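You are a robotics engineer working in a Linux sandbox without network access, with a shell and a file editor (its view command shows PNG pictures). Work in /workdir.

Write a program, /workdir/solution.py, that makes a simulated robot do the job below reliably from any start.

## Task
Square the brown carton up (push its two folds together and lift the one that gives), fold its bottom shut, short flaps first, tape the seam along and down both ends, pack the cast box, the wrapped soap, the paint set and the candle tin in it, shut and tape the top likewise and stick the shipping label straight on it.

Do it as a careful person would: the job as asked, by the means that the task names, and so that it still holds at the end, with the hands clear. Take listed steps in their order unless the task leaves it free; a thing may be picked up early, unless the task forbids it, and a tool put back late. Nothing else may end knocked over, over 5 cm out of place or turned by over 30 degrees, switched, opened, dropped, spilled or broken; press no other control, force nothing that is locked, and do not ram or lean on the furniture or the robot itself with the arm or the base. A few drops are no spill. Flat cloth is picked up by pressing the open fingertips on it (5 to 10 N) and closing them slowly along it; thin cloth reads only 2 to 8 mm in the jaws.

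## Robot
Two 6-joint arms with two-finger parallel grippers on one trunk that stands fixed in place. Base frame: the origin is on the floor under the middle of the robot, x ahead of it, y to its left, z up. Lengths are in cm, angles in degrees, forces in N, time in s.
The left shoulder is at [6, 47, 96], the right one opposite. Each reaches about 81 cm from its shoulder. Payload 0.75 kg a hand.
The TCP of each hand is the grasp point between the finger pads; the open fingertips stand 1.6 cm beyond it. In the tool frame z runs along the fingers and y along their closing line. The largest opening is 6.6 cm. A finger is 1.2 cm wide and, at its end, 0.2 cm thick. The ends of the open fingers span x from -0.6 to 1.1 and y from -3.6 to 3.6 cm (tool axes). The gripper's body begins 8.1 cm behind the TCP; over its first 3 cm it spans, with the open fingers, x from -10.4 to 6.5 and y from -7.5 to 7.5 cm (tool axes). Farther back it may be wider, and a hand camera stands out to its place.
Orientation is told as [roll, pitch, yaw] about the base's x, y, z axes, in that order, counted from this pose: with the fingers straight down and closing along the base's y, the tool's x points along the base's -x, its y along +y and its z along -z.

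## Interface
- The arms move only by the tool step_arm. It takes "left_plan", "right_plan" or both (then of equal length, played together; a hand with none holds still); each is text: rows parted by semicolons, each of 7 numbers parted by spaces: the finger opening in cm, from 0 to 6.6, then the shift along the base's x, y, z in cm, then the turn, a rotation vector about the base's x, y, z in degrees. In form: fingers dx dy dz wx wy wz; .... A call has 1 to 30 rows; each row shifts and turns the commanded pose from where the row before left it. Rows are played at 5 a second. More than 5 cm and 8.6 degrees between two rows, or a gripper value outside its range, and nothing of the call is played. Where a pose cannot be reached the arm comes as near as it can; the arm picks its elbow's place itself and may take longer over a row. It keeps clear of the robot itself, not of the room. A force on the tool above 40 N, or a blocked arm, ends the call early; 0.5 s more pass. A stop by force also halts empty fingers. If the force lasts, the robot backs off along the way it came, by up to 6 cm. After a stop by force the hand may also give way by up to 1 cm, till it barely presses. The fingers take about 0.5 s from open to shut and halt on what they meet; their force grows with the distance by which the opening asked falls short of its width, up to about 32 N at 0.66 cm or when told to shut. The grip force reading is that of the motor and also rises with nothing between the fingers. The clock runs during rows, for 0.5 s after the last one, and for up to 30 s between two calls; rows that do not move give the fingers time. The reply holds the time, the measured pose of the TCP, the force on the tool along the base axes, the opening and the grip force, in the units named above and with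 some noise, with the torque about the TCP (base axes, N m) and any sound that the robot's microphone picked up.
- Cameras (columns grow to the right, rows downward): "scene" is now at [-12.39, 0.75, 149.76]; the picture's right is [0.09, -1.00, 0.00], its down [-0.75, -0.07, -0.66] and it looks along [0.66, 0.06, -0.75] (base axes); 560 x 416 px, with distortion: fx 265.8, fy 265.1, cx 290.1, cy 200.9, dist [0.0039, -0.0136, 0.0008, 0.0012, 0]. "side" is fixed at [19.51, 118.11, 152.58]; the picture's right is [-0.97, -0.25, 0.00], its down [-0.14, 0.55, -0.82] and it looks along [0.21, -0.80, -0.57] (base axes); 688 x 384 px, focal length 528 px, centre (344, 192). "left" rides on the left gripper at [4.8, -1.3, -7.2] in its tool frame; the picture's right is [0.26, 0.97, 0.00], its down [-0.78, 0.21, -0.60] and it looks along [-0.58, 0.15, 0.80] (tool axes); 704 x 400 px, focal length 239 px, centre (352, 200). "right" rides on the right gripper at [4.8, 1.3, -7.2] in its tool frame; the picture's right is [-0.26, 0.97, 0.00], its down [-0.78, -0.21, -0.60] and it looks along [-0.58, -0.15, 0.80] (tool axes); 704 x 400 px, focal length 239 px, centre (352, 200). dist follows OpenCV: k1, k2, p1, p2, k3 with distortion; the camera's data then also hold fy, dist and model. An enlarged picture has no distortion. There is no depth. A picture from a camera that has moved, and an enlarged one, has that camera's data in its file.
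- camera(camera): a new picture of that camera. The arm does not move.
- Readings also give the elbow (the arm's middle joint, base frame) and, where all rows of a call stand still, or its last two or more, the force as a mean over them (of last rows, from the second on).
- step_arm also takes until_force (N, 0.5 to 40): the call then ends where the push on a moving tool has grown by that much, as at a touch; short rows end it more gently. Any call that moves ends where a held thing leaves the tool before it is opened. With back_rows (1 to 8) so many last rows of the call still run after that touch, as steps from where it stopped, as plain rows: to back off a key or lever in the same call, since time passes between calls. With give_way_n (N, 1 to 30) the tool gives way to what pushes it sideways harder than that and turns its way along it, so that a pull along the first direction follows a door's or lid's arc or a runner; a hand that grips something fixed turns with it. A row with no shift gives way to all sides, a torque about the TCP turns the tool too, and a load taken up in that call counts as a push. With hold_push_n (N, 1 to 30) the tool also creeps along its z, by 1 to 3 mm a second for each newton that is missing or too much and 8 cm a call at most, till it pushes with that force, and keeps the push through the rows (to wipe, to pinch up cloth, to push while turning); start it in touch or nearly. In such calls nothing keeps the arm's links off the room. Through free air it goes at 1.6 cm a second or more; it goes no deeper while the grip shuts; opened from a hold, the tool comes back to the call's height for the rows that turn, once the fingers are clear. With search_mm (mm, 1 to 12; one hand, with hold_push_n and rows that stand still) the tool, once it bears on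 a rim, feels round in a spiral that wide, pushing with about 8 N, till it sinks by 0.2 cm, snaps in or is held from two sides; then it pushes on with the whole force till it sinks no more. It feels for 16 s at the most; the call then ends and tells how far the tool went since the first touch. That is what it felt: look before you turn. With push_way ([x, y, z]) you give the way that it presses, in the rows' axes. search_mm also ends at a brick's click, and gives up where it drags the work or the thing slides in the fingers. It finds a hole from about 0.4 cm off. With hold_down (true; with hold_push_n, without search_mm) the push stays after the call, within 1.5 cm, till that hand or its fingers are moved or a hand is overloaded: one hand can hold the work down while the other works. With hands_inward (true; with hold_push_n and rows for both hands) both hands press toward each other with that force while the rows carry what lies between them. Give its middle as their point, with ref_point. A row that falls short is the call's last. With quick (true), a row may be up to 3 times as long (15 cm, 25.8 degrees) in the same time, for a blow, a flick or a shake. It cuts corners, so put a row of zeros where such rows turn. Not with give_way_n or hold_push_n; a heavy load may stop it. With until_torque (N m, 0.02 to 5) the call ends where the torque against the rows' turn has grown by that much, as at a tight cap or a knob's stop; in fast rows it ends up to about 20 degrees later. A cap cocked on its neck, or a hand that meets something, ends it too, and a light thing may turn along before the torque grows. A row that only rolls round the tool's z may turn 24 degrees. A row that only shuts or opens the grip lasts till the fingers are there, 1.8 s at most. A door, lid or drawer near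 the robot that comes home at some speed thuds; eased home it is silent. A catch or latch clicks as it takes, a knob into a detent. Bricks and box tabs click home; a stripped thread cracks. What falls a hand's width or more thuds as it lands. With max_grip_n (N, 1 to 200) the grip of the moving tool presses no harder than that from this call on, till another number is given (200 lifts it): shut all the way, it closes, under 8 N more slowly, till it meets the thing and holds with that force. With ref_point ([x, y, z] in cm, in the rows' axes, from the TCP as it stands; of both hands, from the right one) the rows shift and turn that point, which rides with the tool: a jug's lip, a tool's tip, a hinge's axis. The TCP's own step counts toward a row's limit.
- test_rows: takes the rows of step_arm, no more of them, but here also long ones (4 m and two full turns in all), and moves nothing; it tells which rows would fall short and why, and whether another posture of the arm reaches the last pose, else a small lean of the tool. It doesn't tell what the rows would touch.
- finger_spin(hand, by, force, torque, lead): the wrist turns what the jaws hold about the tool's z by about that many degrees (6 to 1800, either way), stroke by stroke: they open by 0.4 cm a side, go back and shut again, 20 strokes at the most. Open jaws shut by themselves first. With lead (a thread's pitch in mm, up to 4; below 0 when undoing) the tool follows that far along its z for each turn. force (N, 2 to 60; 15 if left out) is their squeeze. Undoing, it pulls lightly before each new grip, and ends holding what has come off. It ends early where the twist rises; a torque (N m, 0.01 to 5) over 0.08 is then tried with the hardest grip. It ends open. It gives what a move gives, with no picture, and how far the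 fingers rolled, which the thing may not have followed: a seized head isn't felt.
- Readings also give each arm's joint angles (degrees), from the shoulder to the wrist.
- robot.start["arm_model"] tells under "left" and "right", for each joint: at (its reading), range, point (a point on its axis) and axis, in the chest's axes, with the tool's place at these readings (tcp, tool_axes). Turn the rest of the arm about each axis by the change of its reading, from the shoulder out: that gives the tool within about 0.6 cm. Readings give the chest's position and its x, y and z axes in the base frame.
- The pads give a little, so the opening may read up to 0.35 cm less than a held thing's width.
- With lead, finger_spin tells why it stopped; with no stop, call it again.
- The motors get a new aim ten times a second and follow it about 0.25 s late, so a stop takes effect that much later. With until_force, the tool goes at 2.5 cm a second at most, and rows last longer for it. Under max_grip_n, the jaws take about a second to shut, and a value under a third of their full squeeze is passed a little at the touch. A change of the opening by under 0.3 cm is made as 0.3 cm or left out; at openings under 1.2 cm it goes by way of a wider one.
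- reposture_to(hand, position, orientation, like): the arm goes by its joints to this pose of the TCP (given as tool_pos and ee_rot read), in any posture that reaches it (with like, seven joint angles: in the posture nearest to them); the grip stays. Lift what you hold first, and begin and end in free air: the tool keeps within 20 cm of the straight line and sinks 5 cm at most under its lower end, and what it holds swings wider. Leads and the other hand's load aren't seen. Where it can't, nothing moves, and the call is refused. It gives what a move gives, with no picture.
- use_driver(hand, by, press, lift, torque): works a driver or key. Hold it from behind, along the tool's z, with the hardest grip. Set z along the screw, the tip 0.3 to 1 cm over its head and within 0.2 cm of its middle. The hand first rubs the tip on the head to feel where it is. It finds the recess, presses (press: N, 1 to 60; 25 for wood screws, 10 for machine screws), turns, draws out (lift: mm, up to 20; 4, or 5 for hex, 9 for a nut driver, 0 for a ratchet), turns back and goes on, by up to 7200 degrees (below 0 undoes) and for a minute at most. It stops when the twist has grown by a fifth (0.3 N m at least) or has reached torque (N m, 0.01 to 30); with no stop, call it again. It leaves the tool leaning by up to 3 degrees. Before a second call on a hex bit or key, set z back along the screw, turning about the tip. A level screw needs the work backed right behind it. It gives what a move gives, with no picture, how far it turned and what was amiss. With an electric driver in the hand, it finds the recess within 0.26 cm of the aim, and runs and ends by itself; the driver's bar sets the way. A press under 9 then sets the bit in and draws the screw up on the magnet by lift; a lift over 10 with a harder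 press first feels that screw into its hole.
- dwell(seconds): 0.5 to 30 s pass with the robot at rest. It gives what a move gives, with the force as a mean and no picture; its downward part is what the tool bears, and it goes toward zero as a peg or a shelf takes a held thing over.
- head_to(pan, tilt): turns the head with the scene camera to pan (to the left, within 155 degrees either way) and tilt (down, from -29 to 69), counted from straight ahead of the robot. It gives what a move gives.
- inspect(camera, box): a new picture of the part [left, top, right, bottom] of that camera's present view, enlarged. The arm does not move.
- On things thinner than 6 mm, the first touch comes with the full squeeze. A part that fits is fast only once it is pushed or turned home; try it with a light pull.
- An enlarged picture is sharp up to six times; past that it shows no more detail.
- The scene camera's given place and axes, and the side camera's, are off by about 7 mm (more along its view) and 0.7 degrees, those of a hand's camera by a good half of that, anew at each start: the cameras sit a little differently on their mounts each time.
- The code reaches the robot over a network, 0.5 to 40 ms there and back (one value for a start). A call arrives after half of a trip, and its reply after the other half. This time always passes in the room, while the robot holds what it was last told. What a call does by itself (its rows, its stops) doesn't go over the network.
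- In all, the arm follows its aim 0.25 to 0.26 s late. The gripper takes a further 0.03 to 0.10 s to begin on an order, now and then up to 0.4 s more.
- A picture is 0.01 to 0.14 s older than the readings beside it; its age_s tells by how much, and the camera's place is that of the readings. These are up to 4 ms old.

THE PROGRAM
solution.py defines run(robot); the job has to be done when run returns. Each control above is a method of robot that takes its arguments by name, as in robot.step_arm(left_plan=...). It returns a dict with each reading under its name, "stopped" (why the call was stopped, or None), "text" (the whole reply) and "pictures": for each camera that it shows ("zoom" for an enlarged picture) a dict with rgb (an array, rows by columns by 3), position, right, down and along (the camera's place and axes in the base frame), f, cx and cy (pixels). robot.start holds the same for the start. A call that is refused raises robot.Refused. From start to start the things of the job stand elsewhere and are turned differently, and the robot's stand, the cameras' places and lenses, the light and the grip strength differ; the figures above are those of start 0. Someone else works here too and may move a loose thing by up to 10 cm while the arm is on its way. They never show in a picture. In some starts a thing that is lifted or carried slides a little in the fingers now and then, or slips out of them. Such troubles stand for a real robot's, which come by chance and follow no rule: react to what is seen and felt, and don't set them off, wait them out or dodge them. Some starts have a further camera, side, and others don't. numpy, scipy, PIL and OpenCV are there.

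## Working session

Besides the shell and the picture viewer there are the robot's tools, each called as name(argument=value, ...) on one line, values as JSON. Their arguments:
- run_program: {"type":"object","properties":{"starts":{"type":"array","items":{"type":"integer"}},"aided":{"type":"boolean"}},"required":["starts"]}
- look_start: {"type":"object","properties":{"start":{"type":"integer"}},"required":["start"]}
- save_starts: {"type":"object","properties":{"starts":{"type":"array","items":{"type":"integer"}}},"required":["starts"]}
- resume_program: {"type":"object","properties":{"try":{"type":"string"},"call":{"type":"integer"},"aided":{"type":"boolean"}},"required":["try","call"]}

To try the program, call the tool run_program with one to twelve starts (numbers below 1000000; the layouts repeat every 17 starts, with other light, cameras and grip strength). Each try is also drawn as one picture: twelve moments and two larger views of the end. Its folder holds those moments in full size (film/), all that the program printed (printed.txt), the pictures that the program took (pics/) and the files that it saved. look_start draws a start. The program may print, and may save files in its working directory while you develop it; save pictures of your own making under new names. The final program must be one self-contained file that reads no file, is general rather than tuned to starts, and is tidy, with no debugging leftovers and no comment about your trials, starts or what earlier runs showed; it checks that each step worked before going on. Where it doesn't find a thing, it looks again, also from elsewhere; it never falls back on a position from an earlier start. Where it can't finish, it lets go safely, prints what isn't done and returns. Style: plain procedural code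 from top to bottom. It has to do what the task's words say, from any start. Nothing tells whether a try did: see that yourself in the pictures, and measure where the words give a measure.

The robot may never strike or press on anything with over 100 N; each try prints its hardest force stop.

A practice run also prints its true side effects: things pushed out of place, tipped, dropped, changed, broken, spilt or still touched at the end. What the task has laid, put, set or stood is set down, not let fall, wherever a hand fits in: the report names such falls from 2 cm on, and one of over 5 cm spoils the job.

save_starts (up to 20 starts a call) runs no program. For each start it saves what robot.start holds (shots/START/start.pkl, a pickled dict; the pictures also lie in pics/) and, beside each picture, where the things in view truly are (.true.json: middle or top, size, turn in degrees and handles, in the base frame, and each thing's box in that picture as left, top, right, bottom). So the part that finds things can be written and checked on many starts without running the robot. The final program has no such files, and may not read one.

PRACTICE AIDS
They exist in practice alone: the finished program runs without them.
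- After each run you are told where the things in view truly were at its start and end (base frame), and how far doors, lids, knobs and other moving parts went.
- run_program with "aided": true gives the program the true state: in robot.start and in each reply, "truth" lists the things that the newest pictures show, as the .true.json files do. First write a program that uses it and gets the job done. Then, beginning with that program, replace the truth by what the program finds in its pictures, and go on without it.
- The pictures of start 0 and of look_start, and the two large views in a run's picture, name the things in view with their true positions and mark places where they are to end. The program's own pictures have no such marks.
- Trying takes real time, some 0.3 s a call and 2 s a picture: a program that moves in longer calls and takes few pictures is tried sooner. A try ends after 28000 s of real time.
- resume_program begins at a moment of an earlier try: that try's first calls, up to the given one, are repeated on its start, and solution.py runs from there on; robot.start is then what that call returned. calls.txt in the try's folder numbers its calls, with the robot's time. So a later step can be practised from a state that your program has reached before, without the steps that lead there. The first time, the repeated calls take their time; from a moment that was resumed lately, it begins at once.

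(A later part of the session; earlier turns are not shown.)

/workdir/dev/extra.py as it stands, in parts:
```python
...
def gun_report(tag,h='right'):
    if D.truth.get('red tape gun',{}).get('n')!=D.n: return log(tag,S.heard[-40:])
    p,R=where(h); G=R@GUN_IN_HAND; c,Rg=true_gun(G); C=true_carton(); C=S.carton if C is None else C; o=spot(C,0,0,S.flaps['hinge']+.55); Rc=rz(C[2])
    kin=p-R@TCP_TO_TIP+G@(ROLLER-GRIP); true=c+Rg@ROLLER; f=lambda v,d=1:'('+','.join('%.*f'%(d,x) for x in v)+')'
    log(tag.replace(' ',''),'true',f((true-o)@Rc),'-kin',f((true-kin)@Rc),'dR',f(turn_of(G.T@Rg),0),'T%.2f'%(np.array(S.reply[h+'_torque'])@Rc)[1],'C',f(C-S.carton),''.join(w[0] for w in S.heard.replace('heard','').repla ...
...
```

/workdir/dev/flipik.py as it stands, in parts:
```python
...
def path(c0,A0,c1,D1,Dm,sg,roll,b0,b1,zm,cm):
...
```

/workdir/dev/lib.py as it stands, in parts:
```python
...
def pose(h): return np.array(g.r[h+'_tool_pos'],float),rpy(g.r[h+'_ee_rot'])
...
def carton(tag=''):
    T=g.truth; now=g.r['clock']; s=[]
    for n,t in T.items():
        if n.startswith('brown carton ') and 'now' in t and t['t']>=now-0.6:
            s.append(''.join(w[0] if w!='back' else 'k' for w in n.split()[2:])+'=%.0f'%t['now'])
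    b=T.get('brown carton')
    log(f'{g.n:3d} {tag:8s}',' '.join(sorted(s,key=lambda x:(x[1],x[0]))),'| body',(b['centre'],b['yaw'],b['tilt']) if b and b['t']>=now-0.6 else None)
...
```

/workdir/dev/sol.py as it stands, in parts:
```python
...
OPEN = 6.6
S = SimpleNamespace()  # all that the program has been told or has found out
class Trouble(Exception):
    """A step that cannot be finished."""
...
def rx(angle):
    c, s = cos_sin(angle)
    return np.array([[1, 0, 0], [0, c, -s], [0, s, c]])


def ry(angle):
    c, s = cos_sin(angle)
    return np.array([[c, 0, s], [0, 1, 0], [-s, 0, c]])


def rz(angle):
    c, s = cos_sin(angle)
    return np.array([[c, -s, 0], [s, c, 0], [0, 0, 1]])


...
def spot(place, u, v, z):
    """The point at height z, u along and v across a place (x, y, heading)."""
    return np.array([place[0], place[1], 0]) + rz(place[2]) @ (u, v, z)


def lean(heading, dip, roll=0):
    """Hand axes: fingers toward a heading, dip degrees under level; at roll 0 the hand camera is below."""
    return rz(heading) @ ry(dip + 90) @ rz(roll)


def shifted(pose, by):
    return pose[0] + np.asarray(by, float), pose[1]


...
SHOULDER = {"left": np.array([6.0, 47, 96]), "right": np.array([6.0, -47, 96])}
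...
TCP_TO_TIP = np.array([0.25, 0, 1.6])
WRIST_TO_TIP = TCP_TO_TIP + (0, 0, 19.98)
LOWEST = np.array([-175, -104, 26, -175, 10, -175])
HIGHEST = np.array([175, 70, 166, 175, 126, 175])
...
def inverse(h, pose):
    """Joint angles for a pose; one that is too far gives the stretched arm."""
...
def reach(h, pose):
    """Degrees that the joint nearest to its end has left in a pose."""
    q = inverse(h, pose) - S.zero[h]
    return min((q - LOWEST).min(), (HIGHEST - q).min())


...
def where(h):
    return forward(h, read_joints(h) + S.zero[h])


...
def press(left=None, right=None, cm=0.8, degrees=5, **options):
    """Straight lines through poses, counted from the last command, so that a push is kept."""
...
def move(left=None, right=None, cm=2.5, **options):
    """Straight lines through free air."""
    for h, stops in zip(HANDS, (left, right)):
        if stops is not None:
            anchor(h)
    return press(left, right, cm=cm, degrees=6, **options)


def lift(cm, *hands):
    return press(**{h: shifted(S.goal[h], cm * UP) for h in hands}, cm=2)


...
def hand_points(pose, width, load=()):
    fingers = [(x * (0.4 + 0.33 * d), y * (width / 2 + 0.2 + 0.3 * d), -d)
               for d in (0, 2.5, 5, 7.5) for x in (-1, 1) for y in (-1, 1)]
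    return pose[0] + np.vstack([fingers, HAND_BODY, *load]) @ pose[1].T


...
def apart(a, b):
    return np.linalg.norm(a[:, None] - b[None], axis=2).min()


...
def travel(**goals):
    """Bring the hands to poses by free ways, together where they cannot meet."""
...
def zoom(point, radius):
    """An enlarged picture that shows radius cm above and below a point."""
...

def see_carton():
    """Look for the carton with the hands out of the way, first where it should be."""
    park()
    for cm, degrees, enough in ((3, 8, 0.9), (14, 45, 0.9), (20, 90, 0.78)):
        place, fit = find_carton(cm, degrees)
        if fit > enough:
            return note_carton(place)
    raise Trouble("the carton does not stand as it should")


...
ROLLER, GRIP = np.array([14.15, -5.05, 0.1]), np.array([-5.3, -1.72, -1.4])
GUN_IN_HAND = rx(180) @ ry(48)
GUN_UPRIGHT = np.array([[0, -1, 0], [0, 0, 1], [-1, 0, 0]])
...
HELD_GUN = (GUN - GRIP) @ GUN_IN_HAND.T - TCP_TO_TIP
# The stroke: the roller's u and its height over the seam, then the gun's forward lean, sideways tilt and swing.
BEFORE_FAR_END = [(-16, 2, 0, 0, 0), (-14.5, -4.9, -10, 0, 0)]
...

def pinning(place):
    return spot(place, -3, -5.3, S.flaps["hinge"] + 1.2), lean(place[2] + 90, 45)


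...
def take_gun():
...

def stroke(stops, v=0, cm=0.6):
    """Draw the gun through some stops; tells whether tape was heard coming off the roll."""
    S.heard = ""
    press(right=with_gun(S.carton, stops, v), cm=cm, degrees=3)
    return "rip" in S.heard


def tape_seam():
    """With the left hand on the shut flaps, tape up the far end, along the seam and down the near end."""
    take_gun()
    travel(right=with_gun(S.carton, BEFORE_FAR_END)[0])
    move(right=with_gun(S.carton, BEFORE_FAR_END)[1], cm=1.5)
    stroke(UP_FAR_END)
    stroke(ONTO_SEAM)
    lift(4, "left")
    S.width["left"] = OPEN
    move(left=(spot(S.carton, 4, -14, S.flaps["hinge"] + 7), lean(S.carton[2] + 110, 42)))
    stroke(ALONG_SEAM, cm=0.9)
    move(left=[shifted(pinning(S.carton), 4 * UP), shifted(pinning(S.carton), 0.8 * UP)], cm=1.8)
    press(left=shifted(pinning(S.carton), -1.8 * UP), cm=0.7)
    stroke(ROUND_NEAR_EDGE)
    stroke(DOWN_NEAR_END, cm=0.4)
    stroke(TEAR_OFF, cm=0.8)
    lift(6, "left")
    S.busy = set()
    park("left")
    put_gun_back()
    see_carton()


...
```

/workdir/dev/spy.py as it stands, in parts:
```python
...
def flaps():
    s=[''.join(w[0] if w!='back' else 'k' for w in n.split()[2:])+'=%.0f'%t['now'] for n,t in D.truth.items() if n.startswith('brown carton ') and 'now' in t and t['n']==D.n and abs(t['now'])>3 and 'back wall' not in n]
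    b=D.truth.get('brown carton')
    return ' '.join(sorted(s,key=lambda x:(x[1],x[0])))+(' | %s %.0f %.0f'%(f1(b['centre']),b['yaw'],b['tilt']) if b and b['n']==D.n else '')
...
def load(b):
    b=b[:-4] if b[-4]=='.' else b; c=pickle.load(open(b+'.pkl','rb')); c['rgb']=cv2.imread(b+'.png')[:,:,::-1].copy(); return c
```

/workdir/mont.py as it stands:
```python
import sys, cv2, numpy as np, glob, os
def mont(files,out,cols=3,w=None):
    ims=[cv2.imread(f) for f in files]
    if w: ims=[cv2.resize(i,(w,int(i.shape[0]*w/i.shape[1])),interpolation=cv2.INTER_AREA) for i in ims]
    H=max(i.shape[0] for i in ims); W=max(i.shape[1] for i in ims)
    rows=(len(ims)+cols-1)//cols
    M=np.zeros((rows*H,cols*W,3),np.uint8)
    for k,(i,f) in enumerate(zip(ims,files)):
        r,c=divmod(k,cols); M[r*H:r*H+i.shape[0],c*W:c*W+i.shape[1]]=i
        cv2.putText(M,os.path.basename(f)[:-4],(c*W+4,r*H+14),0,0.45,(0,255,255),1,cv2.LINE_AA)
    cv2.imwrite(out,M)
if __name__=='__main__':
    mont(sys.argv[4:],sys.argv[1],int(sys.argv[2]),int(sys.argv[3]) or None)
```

View /workdir/v/a.png

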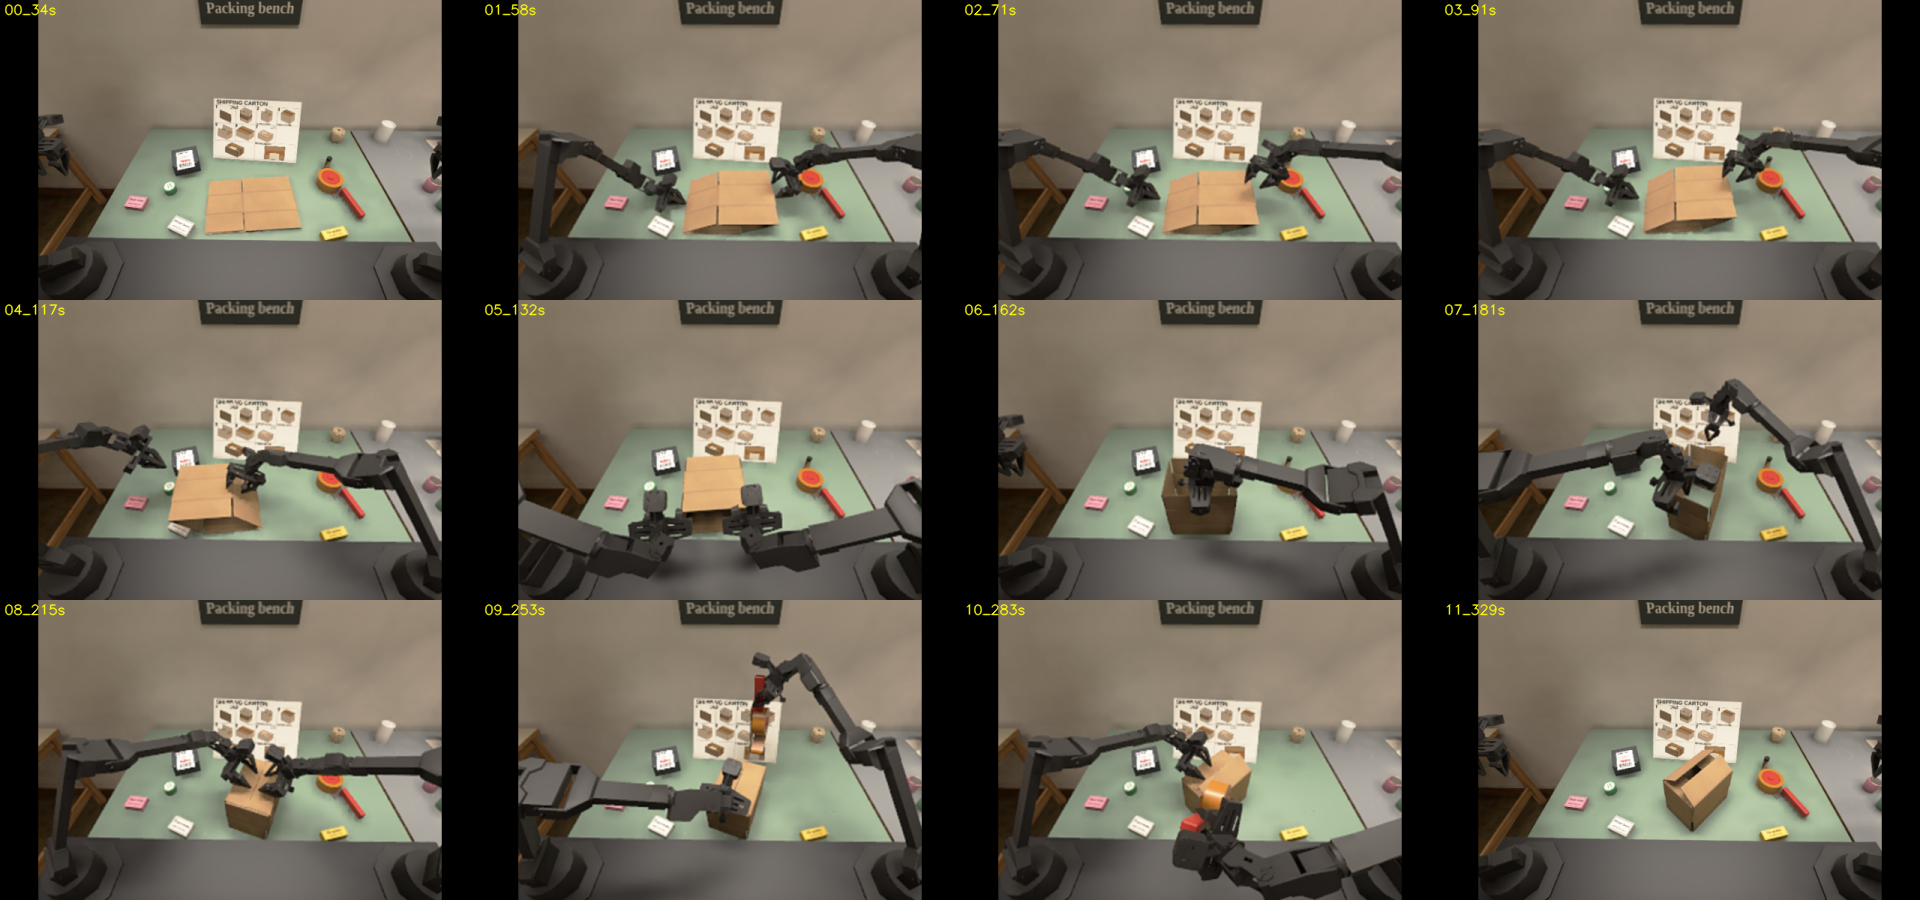

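```bash
cd /workdir && for r in 039 040 042; do echo "## $r"; cat runs/${r}_*/printed.txt runs/${r}_*/log.txt 2>/dev/null | cut -c1-190 | grep -v "^ *$" | head -34; done; sed -n 1,70p runs/042_start11/solution.py | cut -c1-200
```

```text
## 039
157 up true [-15.3  -0.3  92.3] kin [-15.8   0.   91.7] lean -3 axis [2. 0.] dR [ 2.  1. -2.] T [ 0.12 -0.13  0.07] w 2.17
159 pre true [-14.3   0.5  87.2] kin [-14.7   0.1  86.5] lean -11 axis [-3. -1.] dR [-3.  0. -2.] T [ 0.07 -0.08  0.07] w 2.17
161 in true [-12.8   0.8  85.6] kin [-10.8   0.6  85.6] lean -2 axis [-1. -0.] dR [-0.  0.  5.] T [-0.21  1.16 -0.02] w 2.31
   ! 162  ['heard: rip, rip']
163 rise true [-12.7  -0.1  89.4] kin [-10.9   0.4  89.4] lean -1 axis [ 4. -1.] dR [4. 1. 5.] T [-0.21  1.   -0.04] w 2.31
165 cor true [-10.9   0.1  92.8] kin [-10.3  -0.2  92.5] lean 1 axis [ -0. -12.] dR [-0. -0.  1.] T [ 0.05 -0.12  0.1 ] w 2.2
   ! 166  ['heard: rip']
167 top true [-8.5 -0.2 92.8] kin [-8.1 -0.5 92.5] lean 6 axis [  0. -13.] dR [ 1. -0.  1.] T [-0.04 -0.16  0.09] w 2.17
   ! 168  ['heard: rip, rip']
169 top true [-4.4  0.2 92.6] kin [-4.2 -0.3 92.5] lean 11 axis [ -1. -12.] dR [-1. -1.  0.] T [ 0.01 -0.1   0.09] w 2.17
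   ! 172  ['heard: rip, rip, rip, rip']
173 roll true [ 8.3  0.5 92.7] kin [ 7.9 -0.6 93.5] lean 34 axis [ -3. -10.] dR [-2. -2. -1.] T [-0.17  0.17  0.18] w 2.17
   ! 176  ['heard: rip']
177 corner true [13.1  1.1 91.5] kin [12.7 -0.2 92.8] lean 52 axis [-10.  -4.] dR [-0. -3. -2.] T [ 0.08 -0.42  0.07] w 2.17
179 corner true [13.2  1.4 89.5] kin [13.  -0.1 91. ] lean 57 axis [-15.   1.] dR [-1. -2. -3.] T [ 0.13 -0.5   0.14] w 2.17
181 in true [12.1  2.5 88.1] kin [11.2 -0.3 90.7] lean 56 axis [-10.   0.] dR [ 3. -7. -7.] T [-0.01 -0.69 -0.05] w 2.2
183 dn true [12.2  2.7 86.5] kin [11.  -0.1 89.4] lean 56 axis [-8. -1.] dR [ 5. -7. -8.] T [ 0.03 -0.68 -0.15] w 2.24
185 dn true [11.9  2.7 85.2] kin [11.  -0.1 87.9] lean 57 axis [-8. -1.] dR [ 5. -7. -7.] T [ 0.07 -0.76 -0.14] w 2.24
187 cut true [17.   2.1 89.3] kin [15.  -0.3 91.5] lean 44 axis [-3.  1.] dR [ 6. -6. -8.] T [-0.06 -0.24  0.03] w 2.24
189 cut true [17.8  1.6 95.2] kin [15.  -0.5 96.9] lean 34 axis [6. 2.] dR [ 4. -6. -8.] T [-0.18 -0.29  0.09] w 2.24
   ! 190  ['heard: snap']
193 c        fbf=91 kbf=91 lbf=105 rbf=105 ktf=0 rtf=0 kw=90 lw=90 rw=90 | body ([35.6, -16.1, 86.4], -19.0, 90)
## 040
179 corner true [13.3 -0.8 90.7] kin [13.3 -2.2 92.1] lean 59 axis [-10.   1.] dR [-1. -3. -2.] T [ 0.02 -0.47  0.12] w 2.17
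181 in true [12.4  0.3 89.3] kin [11.3 -2.6 91.8] lean 57 axis [-3.  0.] dR [ 4. -8. -7.] T [-0.06 -0.71 -0.22] w 2.24
183 dn true [12.5  0.4 88.3] kin [11.1 -2.8 91.2] lean 57 axis [-2.  0.] dR [ 5. -9. -8.] T [-0.04 -0.63 -0.24] w 2.24
185 dn true [12.3  0.4 87.4] kin [11.1 -2.8 90.1] lean 58 axis [-2.  0.] dR [ 5. -9. -7.] T [-0.02 -0.68 -0.25] w 2.24
187 dn true [12.3  0.6 86.3] kin [11.1 -2.8 89.1] lean 57 axis [-1.  0.] dR [ 5. -9. -8.] T [-0.01 -0.69 -0.27] w 2.24
189 dn true [12.2  0.8 85.3] kin [11.  -2.8 88.1] lean 58 axis [-1.  0.] dR [  5. -10.  -8.] T [-0.06 -0.69 -0.28] w 2.24
191 cut true [17.1  2.9 89.2] kin [15.  -0.3 91.5] lean 44 axis [-1.  2.] dR [ 6. -9. -8.] T [-0.09 -0.21 -0.11] w 2.24
193 cut true [18.   2.2 95.2] kin [15.  -0.5 96.8] lean 33 axis [9. 3.] dR [ 6. -9. -8.] T [-0.23 -0.23  0.1 ] w 2.24
   ! 194  ['heard: snap']
197 c        fbf=91 kbf=91 lbf=105 rbf=105 ktf=0 rtf=0 kw=90 lw=90 rw=90 | body ([35.1, -15.4, 86.4], -22.0, 90)
## 042
180 corner true [13.6 -0.8 91.2] kin [13.7 -2.3 92.7] lean 72 axis [-10.   8.] dR [-2. -2. -3.] T [-0.03 -0.38 -0.07] w 2.17
   ! 182  ['heard: rip']
183 in true [12.  -0.  90.2] kin [11.8 -2.9 92.2] lean 71 axis [-6.  7.] dR [ 1. -7. -5.] T [ 0.05 -0.65 -0.09] w 2.2
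185 in true [10.8  0.5 90. ] kin [10.4 -2.9 92.3] lean 71 axis [-4.  6.] dR [ 3. -9. -6.] T [ 0.03 -0.67 -0.24] w 2.2
   ! 186  ['heard: rip']
187 in true [10.   1.3 89.1] kin [ 9.  -2.9 92.1] lean 68 axis [-1.  5.] dR [  5. -11.  -9.] T [ 0.01 -0.78 -0.28] w 2.27
190 dn true [ 9.9  1.2 88.4] kin [ 8.9 -3.  91.6] lean 67 axis [-0.  4.] dR [  5. -11.  -9.] T [ 0.12 -0.78 -0.09] w 2.27
192 dn true [ 9.9  1.2 87.6] kin [ 8.9 -3.1 90.7] lean 67 axis [-0.  4.] dR [  5. -11.  -9.] T [ 0.06 -0.84 -0.17] w 2.27
   ! 193  ['heard: rip']
194 dn true [ 9.8  1.3 86.7] kin [ 8.9 -3.  89.7] lean 68 axis [-0.  4.] dR [  5. -11.  -8.] T [ 0.09 -0.9  -0.11] w 2.27
   ! 195  ['heard: snap']
196 cut true [17.3  3.8 90.3] kin [15.  -0.3 92.5] lean 44 axis [1. 4.] dR [  6. -11.  -8.] T [-0.08 -0.17 -0.13] w 2.27
198 cut true [18.1  2.8 96.3] kin [15.  -0.4 97.9] lean 33 axis [9. 5.] dR [  5. -10.  -8.] T [-0.19 -0.23  0.09] w 2.27
203 c        fbf=91 kbf=91 lbf=105 rbf=105 ftf=1 ktf=0 rtf=0 kw=90 lw=90 rw=90 | body ([38.3, -17.2, 86.4], -15.0, 90)
import sys; sys.path.insert(0,'/workdir/dev')
from tp import *
def run(robot):
    init(robot,('039_start11',177))
    try: main()
    finally: save()
def main():
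    setup([37.7,-8.7,0],158); cam('right','Z')
    push(right=[G(13.5,92,75,5,10,2)],cm=0.5,deg=3); rep('corner'); cam('right','Z')
    for u in (11,9.5,8):
        push(right=[G(u,92,75,5,10,2.5)],cm=0.4,deg=3); rep('in')
    cam('right','Z')
    for z in (91,90,89):
        push(right=[G(8,z,75,5,10,2.7)],cm=0.4,deg=3); rep('dn')
    push(right=[G(14,89,72,0,10,2),G(15,92,50,0,10)],cm=0.7,deg=3); rep('cut')
    push(right=[G(15,97,40)],cm=0.7,deg=3); rep('cut'); cam('right','Z')
    go(right=[G(12,99,20),G(-3,99,0,0,0,-14)]); look('c',W(5,0,89),14)
```

```bash
cd /workdir && python3 - <<'E'
s=open('dev/src/10_base.py').read()
s=s.replace("LOWEST = np.array([-175, -104, 26, -175, 10, -175])","LOWEST = np.array([-175, -104, 0, -175, 10, -175])")
s=s.replace('''    """Degrees that the joint nearest to its end has left in a pose."""
    q = inverse(h, pose) - S.zero[h]
    return min((q - LOWEST).min(), (HIGHEST - q).min())''','''    """Degrees that the joint nearest to its end has left in a pose; a cm that is left to stretch counts as four."""
    q = inverse(h, pose) - S.zero[h]
    stretch = np.linalg.norm(pose[0] - pose[1] @ WRIST_TO_TIP - SHOULDER[h])
    return min((q - LOWEST).min(), (HIGHEST - q).min(), 4 * (60.1 - stretch))''')
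s=s.replace('''def lift(cm, *hands):''','''def arrive(**poses):
    """Move to poses and correct what is left."""
    for _ in range(3):
        move(**poses, cm=1.5)
        if max(np.linalg.norm(where(h)[0] - pose[0]) for h, pose in poses.items()) < 0.45:
            return True
    return False


def lift(cm, *hands):''')
open('dev/src/10_base.py','w').write(s)
s=open('dev/src/80_tape.py').read()
a=s.index('# The stroke'); b=s.index('def pinning')
s=s[:a]+'''# The stroke: the roller's u, v and height over the seam, then the gun's forward lean, sideways tilt and swing.
BEFORE_FAR_END = [(-15.5, -0.9, 3, 14, -6, 0), (-14.5, -0.9, -4.9, -6, -6, 0)]
UP_FAR_END = [(-8.5, -0.9, -4.9, -8, -6, 0), (-8.5, -0.9, -1.2, -8, -6, 0)]
ONTO_SEAM = [(-10, -0.8, 0.2, -6, -8, 0), (-11, -0.6, 1.4, -4, -10, 0), (-10, -0.5, 1.3, 2, -12, 0), (-8, -0.5, 0.2, 6, -12, 0),
             (-4, -0.5, 0.2, 10, -12, 0)]
ALONG_SEAM = [(8.5, -0.7, 0.2, 32, -12, 0)]
ROUND_NEAR_EDGE = [(11, -0.9, 0.8, 45, -10, 1), (12.3, -1.1, 1.2, 58, -5, 2), (13.2, -1.3, 1, 75, 0, 3)]
DOWN_NEAR_END = [(9.8, -1.6, 0.8, 75, 0, 3), (9.8, -1.6, -2.2, 75, 0, 3)]
TEAR_OFF = [(14, -1.6, -2, 72, 0, 3), (15, -1, 0.6, 50, 0, 3), (15, -1, 6, 40, 0, 0)]


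def with_gun(place, stops, aside=0):
    poses = []
    for u, v, height, forward_lean, tilt, swing in stops:
        axes = rz(place[2] + swing) @ rx(tilt) @ ry(forward_lean) @ GUN_UPRIGHT
        R = axes @ GUN_IN_HAND.T
        poses.append((spot(place, u, v + aside, S.flaps["hinge"] + 0.55 + height) + axes @ (GRIP - ROLLER) + R @ TCP_TO_TIP, R))
    return poses


'''+s[b:]
a=s.index('def stroke'); b=s.index('    lift(4, "left")')
s=s[:a]+'''def stroke(stops, aside=0, cm=0.6):
    """Draw the gun through some stops; tells whether tape was heard coming off the roll."""
    S.heard = ""
    for stop in stops[:-1] * D.fine:  #dev
        press(right=with_gun(S.carton, [stop], aside), cm=cm, degrees=3)  #dev
        gun_report(str(stop))  #dev
    stops = stops[-1:] if D.fine else stops  #dev
    press(right=with_gun(S.carton, stops, aside), cm=cm, degrees=3)
    gun_report(str(stops[-1]))  #dev
    return "rip" in S.heard


def stick_to_far_end():
    """Roll up the far end wall till the tape takes; tells how far aside of the usual line it did."""
    travel(right=with_gun(S.carton, BEFORE_FAR_END)[0])
    for aside in (0, -1, 1, -2, 2):
        arrive(right=with_gun(S.carton, BEFORE_FAR_END, aside)[1])
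        gun_report('pre')  #dev
        if stroke(UP_FAR_END, aside):
            return aside
        press(right=shifted(S.goal["right"], rz(S.carton[2]) @ (-6, 0, 0)))
    raise Trouble("the tape does not stick to the carton")


def tape_seam():
    """With the left hand on the shut flaps, tape up the far end, along the seam and down the near end."""
    S.busy = {"left"}  #dev
    take_gun()
    aside = stick_to_far_end()
    stroke(ONTO_SEAM, aside)
'''+s[b:]
s=s.replace("stroke(ALONG_SEAM, cm=0.9)","stroke(ALONG_SEAM, aside, cm=0.9)").replace("stroke(ROUND_NEAR_EDGE)","stroke(ROUND_NEAR_EDGE, aside)").replace("stroke(DOWN_NEAR_END, cm=0.4)","stroke(DOWN_NEAR_END, aside, cm=0.4)").replace("stroke(TEAR_OFF, cm=0.8)","stroke(TEAR_OFF, aside, cm=0.8)")
s=s.replace("    see_carton()\n","    see_carton()\n    zoom(spot(S.carton, 3, 0, S.flaps['hinge']), 12)  #dev\n")
open('dev/src/80_tape.py','w').write(s)
E
./build 073_start147 6; cat /tmp/p2.py; python3 - <<'E'
import sys,pickle; sys.path.insert(0,'/workdir/dev')
from sol import *
vars(S).update(pickle.load(open('/workdir/runs/073_start147/ck/06.pkl','rb'))['S']); print(S.carton)
for st in BEFORE_FAR_END+UP_FAR_END+ONTO_SEAM+ALONG_SEAM+ROUND_NEAR_EDGE+DOWN_NEAR_END+TEAR_OFF:
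    p=with_gun(S.carton,[st])[0]; print(st,'%.0f'%reach('right',p),inverse('right',p).round(0))
E
```

```text
try 073_start147 call 103
import sys; sys.path.insert(0,'/workdir/dev')
from world import *
for s in range(17):
  setup(s); S.carton=np.array([33+8*(s==0),-4-8*(s in(10,15)),100.]); out=[]
  for hinge in (BOTTOM_UP,UPRIGHT):
    S.flaps=dict(hinge=hinge,short=0,left=0,right=0); t=time.time()
    if hinge==UPRIGHT:
        for n in GOODS: forget(n)
    p,r=sol.choose([(0.3*c,p) for c,p in places_near(S.carton,range(145,176,5))],lambda p,l:least_of(l,lambda:closing_room(p,l),lambda:way_room(p,l)))
    out+=[p,'room %.1f (f%.1f t%.1f w%.1f) %.1fs'%(r,folding_room(p,-99),taping_room(p,-99),way_room(p,-99),time.time()-t)]
  print(s,*out)
[ 35.06      -3.5      159.562526]
(-15.5, -0.9, 3, 14, -6, 0) 29 [ 38.  14.  70.  18.  50. -42.]
(-14.5, -0.9, -4.9, -6, -6, 0) 22 [ 27.  28.  63.  41.  59. -53.]
(-8.5, -0.9, -4.9, -8, -6, 0) 34 [ 31.  22.  74.  42.  54. -51.]
(-8.5, -0.9, -1.2, -8, -6, 0) 27 [ 31.  21.  68.  39.  59. -46.]
(-10, -0.8, 0.2, -6, -8, 0) 28 [ 30.  20.  68.  40.  59. -48.]
(-11, -0.6, 1.4, -4, -10, 0) 30 [ 29.  17.  71.  41.  57. -51.]
(-10, -0.5, 1.3, 2, -12, 0) 38 [ 33.   9.  82.  39.  47. -53.]
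(-8, -0.5, 0.2, 6, -12, 0) 30 [ 38.   4.  91.  34.  39. -51.]
(-4, -0.5, 0.2, 10, -12, 0) 23 [ 47.  -1.  97.  21.  31. -38.]
(8.5, -0.7, 0.2, 32, -12, 0) 37 [ 89.   1. 102. -62.  46.  43.]
(11, -0.9, 0.8, 45, -10, 1) 52 [100.  11.  94. -71.  61.  45.]
(12.3, -1.1, 1.2, 58, -5, 2) 44 [105.  24.  83. -74.  72.  38.]
(13.2, -1.3, 1, 75, 0, 3) 32 [110.  38.  75. -82.  81.  32.]
(9.8, -1.6, 0.8, 75, 0, 3) 36 [107.  34.  82. -84.  77.  35.]
(9.8, -1.6, -2.2, 75, 0, 3) 33 [107.  37.  83. -85.  77.  39.]
(14, -1.6, -2, 72, 0, 3) 31 [110.  39.  75. -80.  79.  35.]
(15, -1, 0.6, 50, 0, 3) 35 [104.  23.  76. -63.  70.  29.]
(15, -1, 6, 40, 0, 0) 21 [ 99.  21.  62. -51.  74.  18.]
```

resume_program(try="073_start147", call=103, aided=true)

```text
start 147: the program ran to its end; ended at 328 s after 41 calls; force stops 0; side effects: none; picture: runs/077_start147/film.png
truly, at the start (base frame, cm): brown carton middle [36.7, 6.3, 74.2], turned -86.0 degrees; cast box middle [25.5, 25.1, 75.5], turned -113.0 degrees; brown carton inside top [32.5, 6.0, 81.8], turned -86.0 degrees; wrapped soap middle [35.7, 46.4, 75.3], turned -97.0 degrees; paint set middle [23.5, -31.2, 75.6], turned -77.0 degrees; candle tin middle [42.9, 34.3, 75.8], turned 36.0 degrees; shipping label middle [55.2, 29.6, 81.5], turned -72.0 degrees; brown carton front bottom flap middle [28.1, 5.6, 74.2], turned to 0.0 degrees (shut 90.0, open 0.0); brown carton left bottom flap middle [28.2, 9.2, 74.8], turned to 0.0 degrees (shut 90.0, open 0.0); brown carton back bottom flap middle [29.2, -9.3, 75.1], turned to 0.0 degrees (shut 90.0, open 0.0); brown carton left wall middle [36.4, 9.8, 74.8], turned to 2.0 degrees (shut 90.0, open 0.0); brown carton back wall middle [37.8, -8.6, 75.1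], turned to 178.0 degrees (shut 90.0, open 0.0); brown carton front top flap middle [45.3, 7.0, 74.2], turned to 0.0 degrees (shut 90.0, open 0.0); brown carton left top flap middle [44.6, 10.5, 74.8], turned to 0.0 degrees (shut 90.0, open 0.0); brown carton back top flap middle [46.4, -8.0, 75.1], turned to 0.0 degrees (shut 90.0, open 0.0); label feeder middle [57.6, 30.4, 77.7], turned -72.0 degrees
truly, at the end (base frame, cm): brown carton middle [33.8, -11.5, 86.4], turned -18.0 degrees; cast box middle [25.5, 25.1, 75.5], turned -113.0 degrees; brown carton inside top [36.1, -4.2, 90.6], turned -18.0 degrees; wrapped soap middle [35.7, 46.4, 75.3], turned -97.0 degrees; paint set middle [23.5, -31.2, 75.6], turned -77.0 degrees; candle tin middle [42.9, 34.3, 75.8], turned 36.0 degrees; shipping label middle [55.2, 29.6, 81.5], turned -72.0 degrees; candle jar middle [36.0, -80.5, 77.0], turned -90.0 degrees; red tape gun middle [44.0, -38.3, 76.9], turned 20.0 degrees; candle jar middle [45.5, -80.5, 77.0], turned -90.0 degrees
truly, parts that move: brown carton front bottom flap turns from 90 (shut) to 0 (open) degrees: 0 at the start, 0 to 91 on the way, 90.7 at the end; brown carton left bottom flap turns from 90 (shut) to 0 (open) degrees: 0 at the start, 0 to 97.8 on the way, 97.7 at the end; brown carton back bottom flap turns from 90 (shut) to 0 (open) degrees: 0 at the start, 0 to 89.9 on the way, 89.9 at the end; brown carton left wall turns from 90 (shut) to 0 (open) degrees: 2 at the start, 2 to 91.1 on the way, 91 at the end; brown carton back wall turns from 90 (shut) to 0 (open) degrees: 178 at the start, 88.9 to 178 on the way, 89 at the end; brown carton front top flap turns from 90 (shut) to 0 (open) degrees: 0 at the start, 0 to 1.6 on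 the way, 1.6 at the end; brown carton left top flap turns from 90 (shut) to 0 (open) degrees: 0 at the start, 0 to 0 on the way, -0 at the end; brown carton back top flap turns from 90 (shut) to 0 (open) degrees: 0 at the start, -1 to 1 on the way, -0.4 at the end
```

```bash
cd /workdir && ./lg | sed 's/; the commanded pose.*//' | head -50; python3 mont.py v/a.png 2 700 $(ls runs/077_start147/my/*.png | tail -2)
```

```text
#### runs/077_start147
103 == 6 tape  t=229 wall=0
104   again tape gun [ 44.21 -37.5   16.2 ]  0.68
109 gun r e(-0.1,-0.1,-0.1) F(2,0,8) w2.3 fbf=91 kbf=90 lbf=98 rbf=104 lw=91 | (32.2,-10.6,86.4) -20 90
110 lifted true (-30.6,26.1,-7.4) -kin (-0.0,-0.8,0.3) dR (-0,-2,1) T-0.04 C (-0.2,0.1,0.4) 
114 pre true (-14.5,-0.5,-5.0) -kin (0.4,0.2,-0.1) dR (1,-1,1) T0.08 C (-0.2,0.1,0.4) 
115 (-8.5,-0.9,-4.9,-8,-6,0) true (-12.5,0.1,-6.6) -kin (-2.1,0.4,-0.8) dR (-2,-1,8) T0.84 C (-0.2,0.1,0.4) 
116   ! stroke<stick_to_far_end  ['heard: rip']
116 (-8.5,-0.9,-1.2,-8,-6,0) true (-12.7,0.4,-2.8) -kin (-2.4,1.1,-0.8) dR (-6,-3,8) T0.75 C (-0.2,0.1,0.4) r
117 (-10,-0.8,0.2,-6,-8,0) true (-12.6,0.7,-1.6) -kin (-1.9,1.3,-0.8) dR (-7,-3,7) T0.16 C (-0.2,0.1,0.4) 
118 (-11,-0.6,1.4,-4,-10,0) true (-12.4,-0.2,-0.1) -kin (-1.1,0.4,-0.7) dR (-1,-1,5) T-0.10 C (-0.2,0.1,0.4) 
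119 (-10,-0.5,1.3,2,-12,0) true (-11.8,-0.1,0.7) -kin (-1.2,0.6,-0.5) dR (-3,-1,5) T0.09 C (-0.2,0.1,0.4) 
120   ! stroke<tape_seam  ['heard: rip']
120 (-8,-0.5,0.2,6,-12,0) true (-11.7,-0.0,0.7) -kin (-2.1,0.7,-0.3) dR (-5,-1,7) T0.54 C (-0.2,0.1,0.4) r
121   ! stroke<tape_seam  ['heard: rip']
121 (-4,-0.5,0.2,10,-12,0) true (-6.7,0.9,1.2) -kin (-2.1,2.0,-0.3) dR (-10,-5,6) T0.13 C (-0.2,0.1,0.4) rr
124   ! stroke<tape_seam  ['heard: rip, rip']
124 (8.5,-0.7,0.2,32,-12,0) true (7.4,0.9,1.2) -kin (-1.2,2.1,0.2) dR (-8,-4,4) T-0.21 C (-0.2,0.1,0.4) rr
126 pinned l e(-0.4,-0.6,1.5) F(3,-2,14) fbf=91 kbf=90 lbf=98 rbf=102 lw=91 rw=91 | (32.1,-10.9,86.4) -20 90
127   ! stroke<tape_seam  ['heard: snap']
127 (11,-0.9,0.8,45,-10,1) true (10.7,0.6,1.2) -kin (-0.4,2.2,-0.1) dR (-6,-4,1) T-0.30 C (-0.3,-0.1,0.4) s
128 (12.3,-1.1,1.2,58,-5,2) true (12.8,0.4,0.8) -kin (0.4,2.3,-0.6) dR (-3,-4,-2) T-0.47 C (-0.3,-0.1,0.4) s
129 (13.2,-1.3,1,75,0,3) true (13.3,0.2,0.8) -kin (0.1,2.2,-0.3) dR (-3,-4,-2) T-0.51 C (-0.3,-0.1,0.4) s
130   ! stroke<tape_seam  ['heard: rip']
130 (9.8,-1.6,0.8,75,0,3) true (12.1,0.2,0.7) -kin (0.4,2.9,-0.7) dR (-2,-7,-3) T-0.28 C (0.5,-0.5,1.4) r
131 (9.8,-1.6,-2.2,75,0,3) true (12.1,0.3,0.6) -kin (0.1,3.8,0.6) dR (-1,-9,1) T0.29 C (1.0,-0.7,2.4) r
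132 (14,-1.6,-2,72,0,3) true (15.7,0.5,-1.6) -kin (0.2,3.5,0.1) dR (-0,-9,-0) T-0.37 C (1.1,-0.7,2.4) 
133 (15,-1,0.6,50,0,3) true (17.1,0.3,-0.0) -kin (0.7,2.7,-0.4) dR (-1,-6,-2) T-0.21 C (1.1,-0.7,2.4) 
134 (15,-1,6,40,0,0) true (17.3,-0.6,5.5) -kin (0.9,2.0,-0.6) dR (-2,-4,-2) T-0.29 C (1.1,-0.7,2.4) 
137   ! travel<put_gun_back  ['heard: snap']
143   carton [ 36.42  -4.14 162.13] [0.26 0.08 0.13] 0.95  | (33.8,-11.5,86.4) -18 90
144 == END t=328 wall=154  | (33.8,-11.5,86.4) -18 90
```

View /workdir/v/a.png

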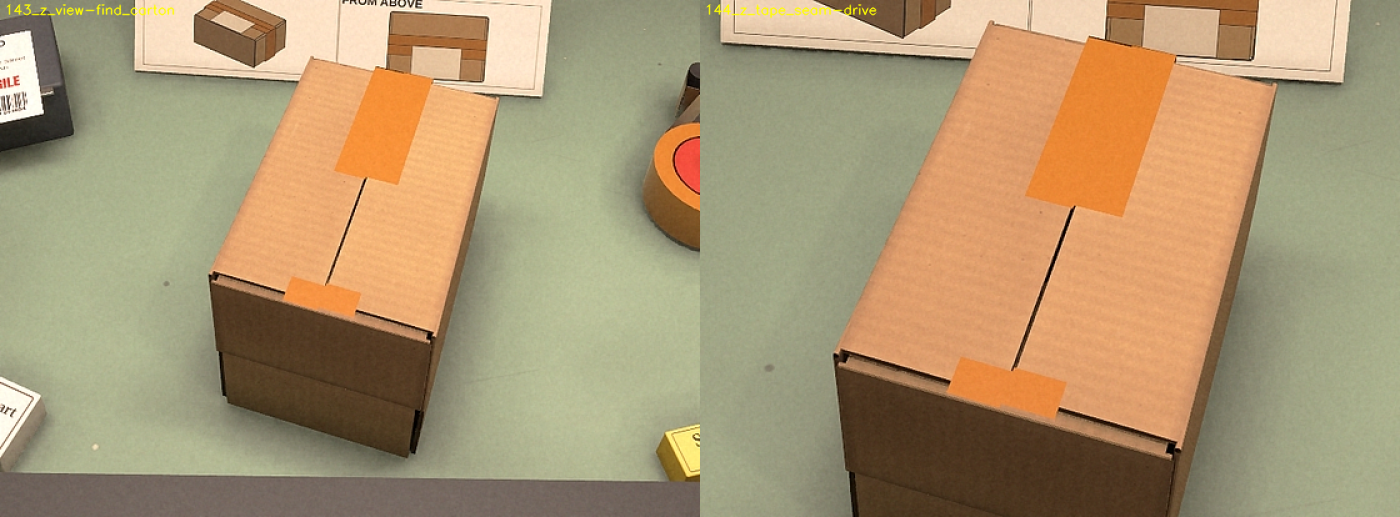

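```bash
cd /workdir && grep -n "push\|go(" runs/039_start11/solution.py | cut -c1-220 | head -20; python3 - <<'E'
import sys,pickle; sys.path.insert(0,'/workdir/dev')
from sol import *
vars(S).update(pickle.load(open('/workdir/runs/073_start147/ck/06.pkl','rb'))['S'])
for u in (-3,-7,3):
  L=hand_points(spot(S.carton,u,-5.3,91.5),0) if 0 else hand_points((spot(S.carton,u,-5.3,91.5),lean(S.carton[2]+90,45)),OPEN)
  print(u,['%.1f'%apart(L,hand_points(with_gun(S.carton,[st])[0],2.3,[HELD_GUN])) for st in [(x,-.5,0,l,-12,0) for x,l in((-9,4),(-4,10),(0,17),(4,24),(8.5,32))]], reach('left',(spot(S.carton,u,-5.3,91.5),lean(S.carton[2]+90,45))))
for l in (10,16,22,28):
  print(l,[int(inverse('right',with_gun(S.carton,[(x,-.5,0,10+(l-10)*(x+4)/14,-12,0)])[0])[4]) for x in range(-4,11,2)],[int(inverse('right',with_gun(S.carton,[(x,-.5,0,10+(l-10)*(x+4)/14,-12,0)])[0])[3]) for x in range(-4,11,2)])
E
```

```text
18:    go(right=([38,-42,104],pose('right')[1])); swing('right',([38,-42,106],lean(20,80))); swing('right',G(-16,93,0)); rep('up')
19:    go(right=G(-14.5,86.5,-10),cm=1.5); rep('pre')
20:    push(right=G(-8.5,86.5,-10),cm=0.6); rep('in')
21:    push(right=G(-8.5,90,-10),cm=0.5); rep('rise')
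22:    push(right=[G(-10,91.5,-10,-3),G(-11,92.6,-8,-8),G(-10,92.5,0,-12)],cm=0.5); rep('cor')
23:    push(right=[G(-8,91.6,5,-12)],cm=0.5); rep('top')
24:    push(right=[G(-4,91.6,10,-12)],cm=0.5); rep('top')
25:    by('left',[0,0,4],cm=1); go(left=at(W(4,14,98),lean(A+110,42)),widths=dict(left=6.6))
26:    push(right=[G(8.5,91.6,32,-12)],cm=0.8,deg=3); rep('roll')
27:    go(left=at(W(-3,5.3,94),lean(A+90,45)),cm=1.5); push(left=at(W(-3,5.3,90),lean(A+90,45)),cm=0.7)
28:    push(right=[G(11,92,45,-10,5),G(12.5,92,55,-6,10)],cm=0.5,deg=3); rep('corner')
29:    push(right=[G(13,90,62,-2,15)],cm=0.5,deg=3); rep('corner')
30:    push(right=[G(10.5,90,65,0,15)],cm=0.4,deg=3); rep('in')
32:        push(right=[G(10.5,z,65,0,15)],cm=0.4,deg=3); rep('dn')
33:    push(right=[G(14,87,62,0,15),G(15,91,50,0,10)],cm=0.7,deg=3); rep('cut')
34:    push(right=[G(15,96,40)],cm=0.7,deg=3); rep('cut')
35:    go(right=[G(12,99,20),G(-3,99,0,0,0,-14)]); look('c',W(5,0,89),14)
-3 ['2.2', '2.5', '2.0', '2.1', '4.4'] 32.84008807599409
-7 ['3.2', '2.0', '1.9', '3.7', '7.7'] 17.995438075644756
3 ['7.1', '3.1', '2.4', '1.9', '3.1'] 44.60148053305117
10 [30, 29, 28, 28, 27, 27, 28, 29] [21, 16, 11, 6, 0, -5, -11, -17]
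16 [30, 29, 27, 27, 27, 28, 30, 32] [21, 14, 6, -2, -11, -20, -27, -34]
22 [30, 28, 26, 26, 27, 30, 33, 37] [21, 12, 0, -11, -23, -33, -41, -48]
28 [30, 27, 26, 26, 29, 33, 38, 43] [21, 9, -5, -20, -34, -44, -52, -57]
```

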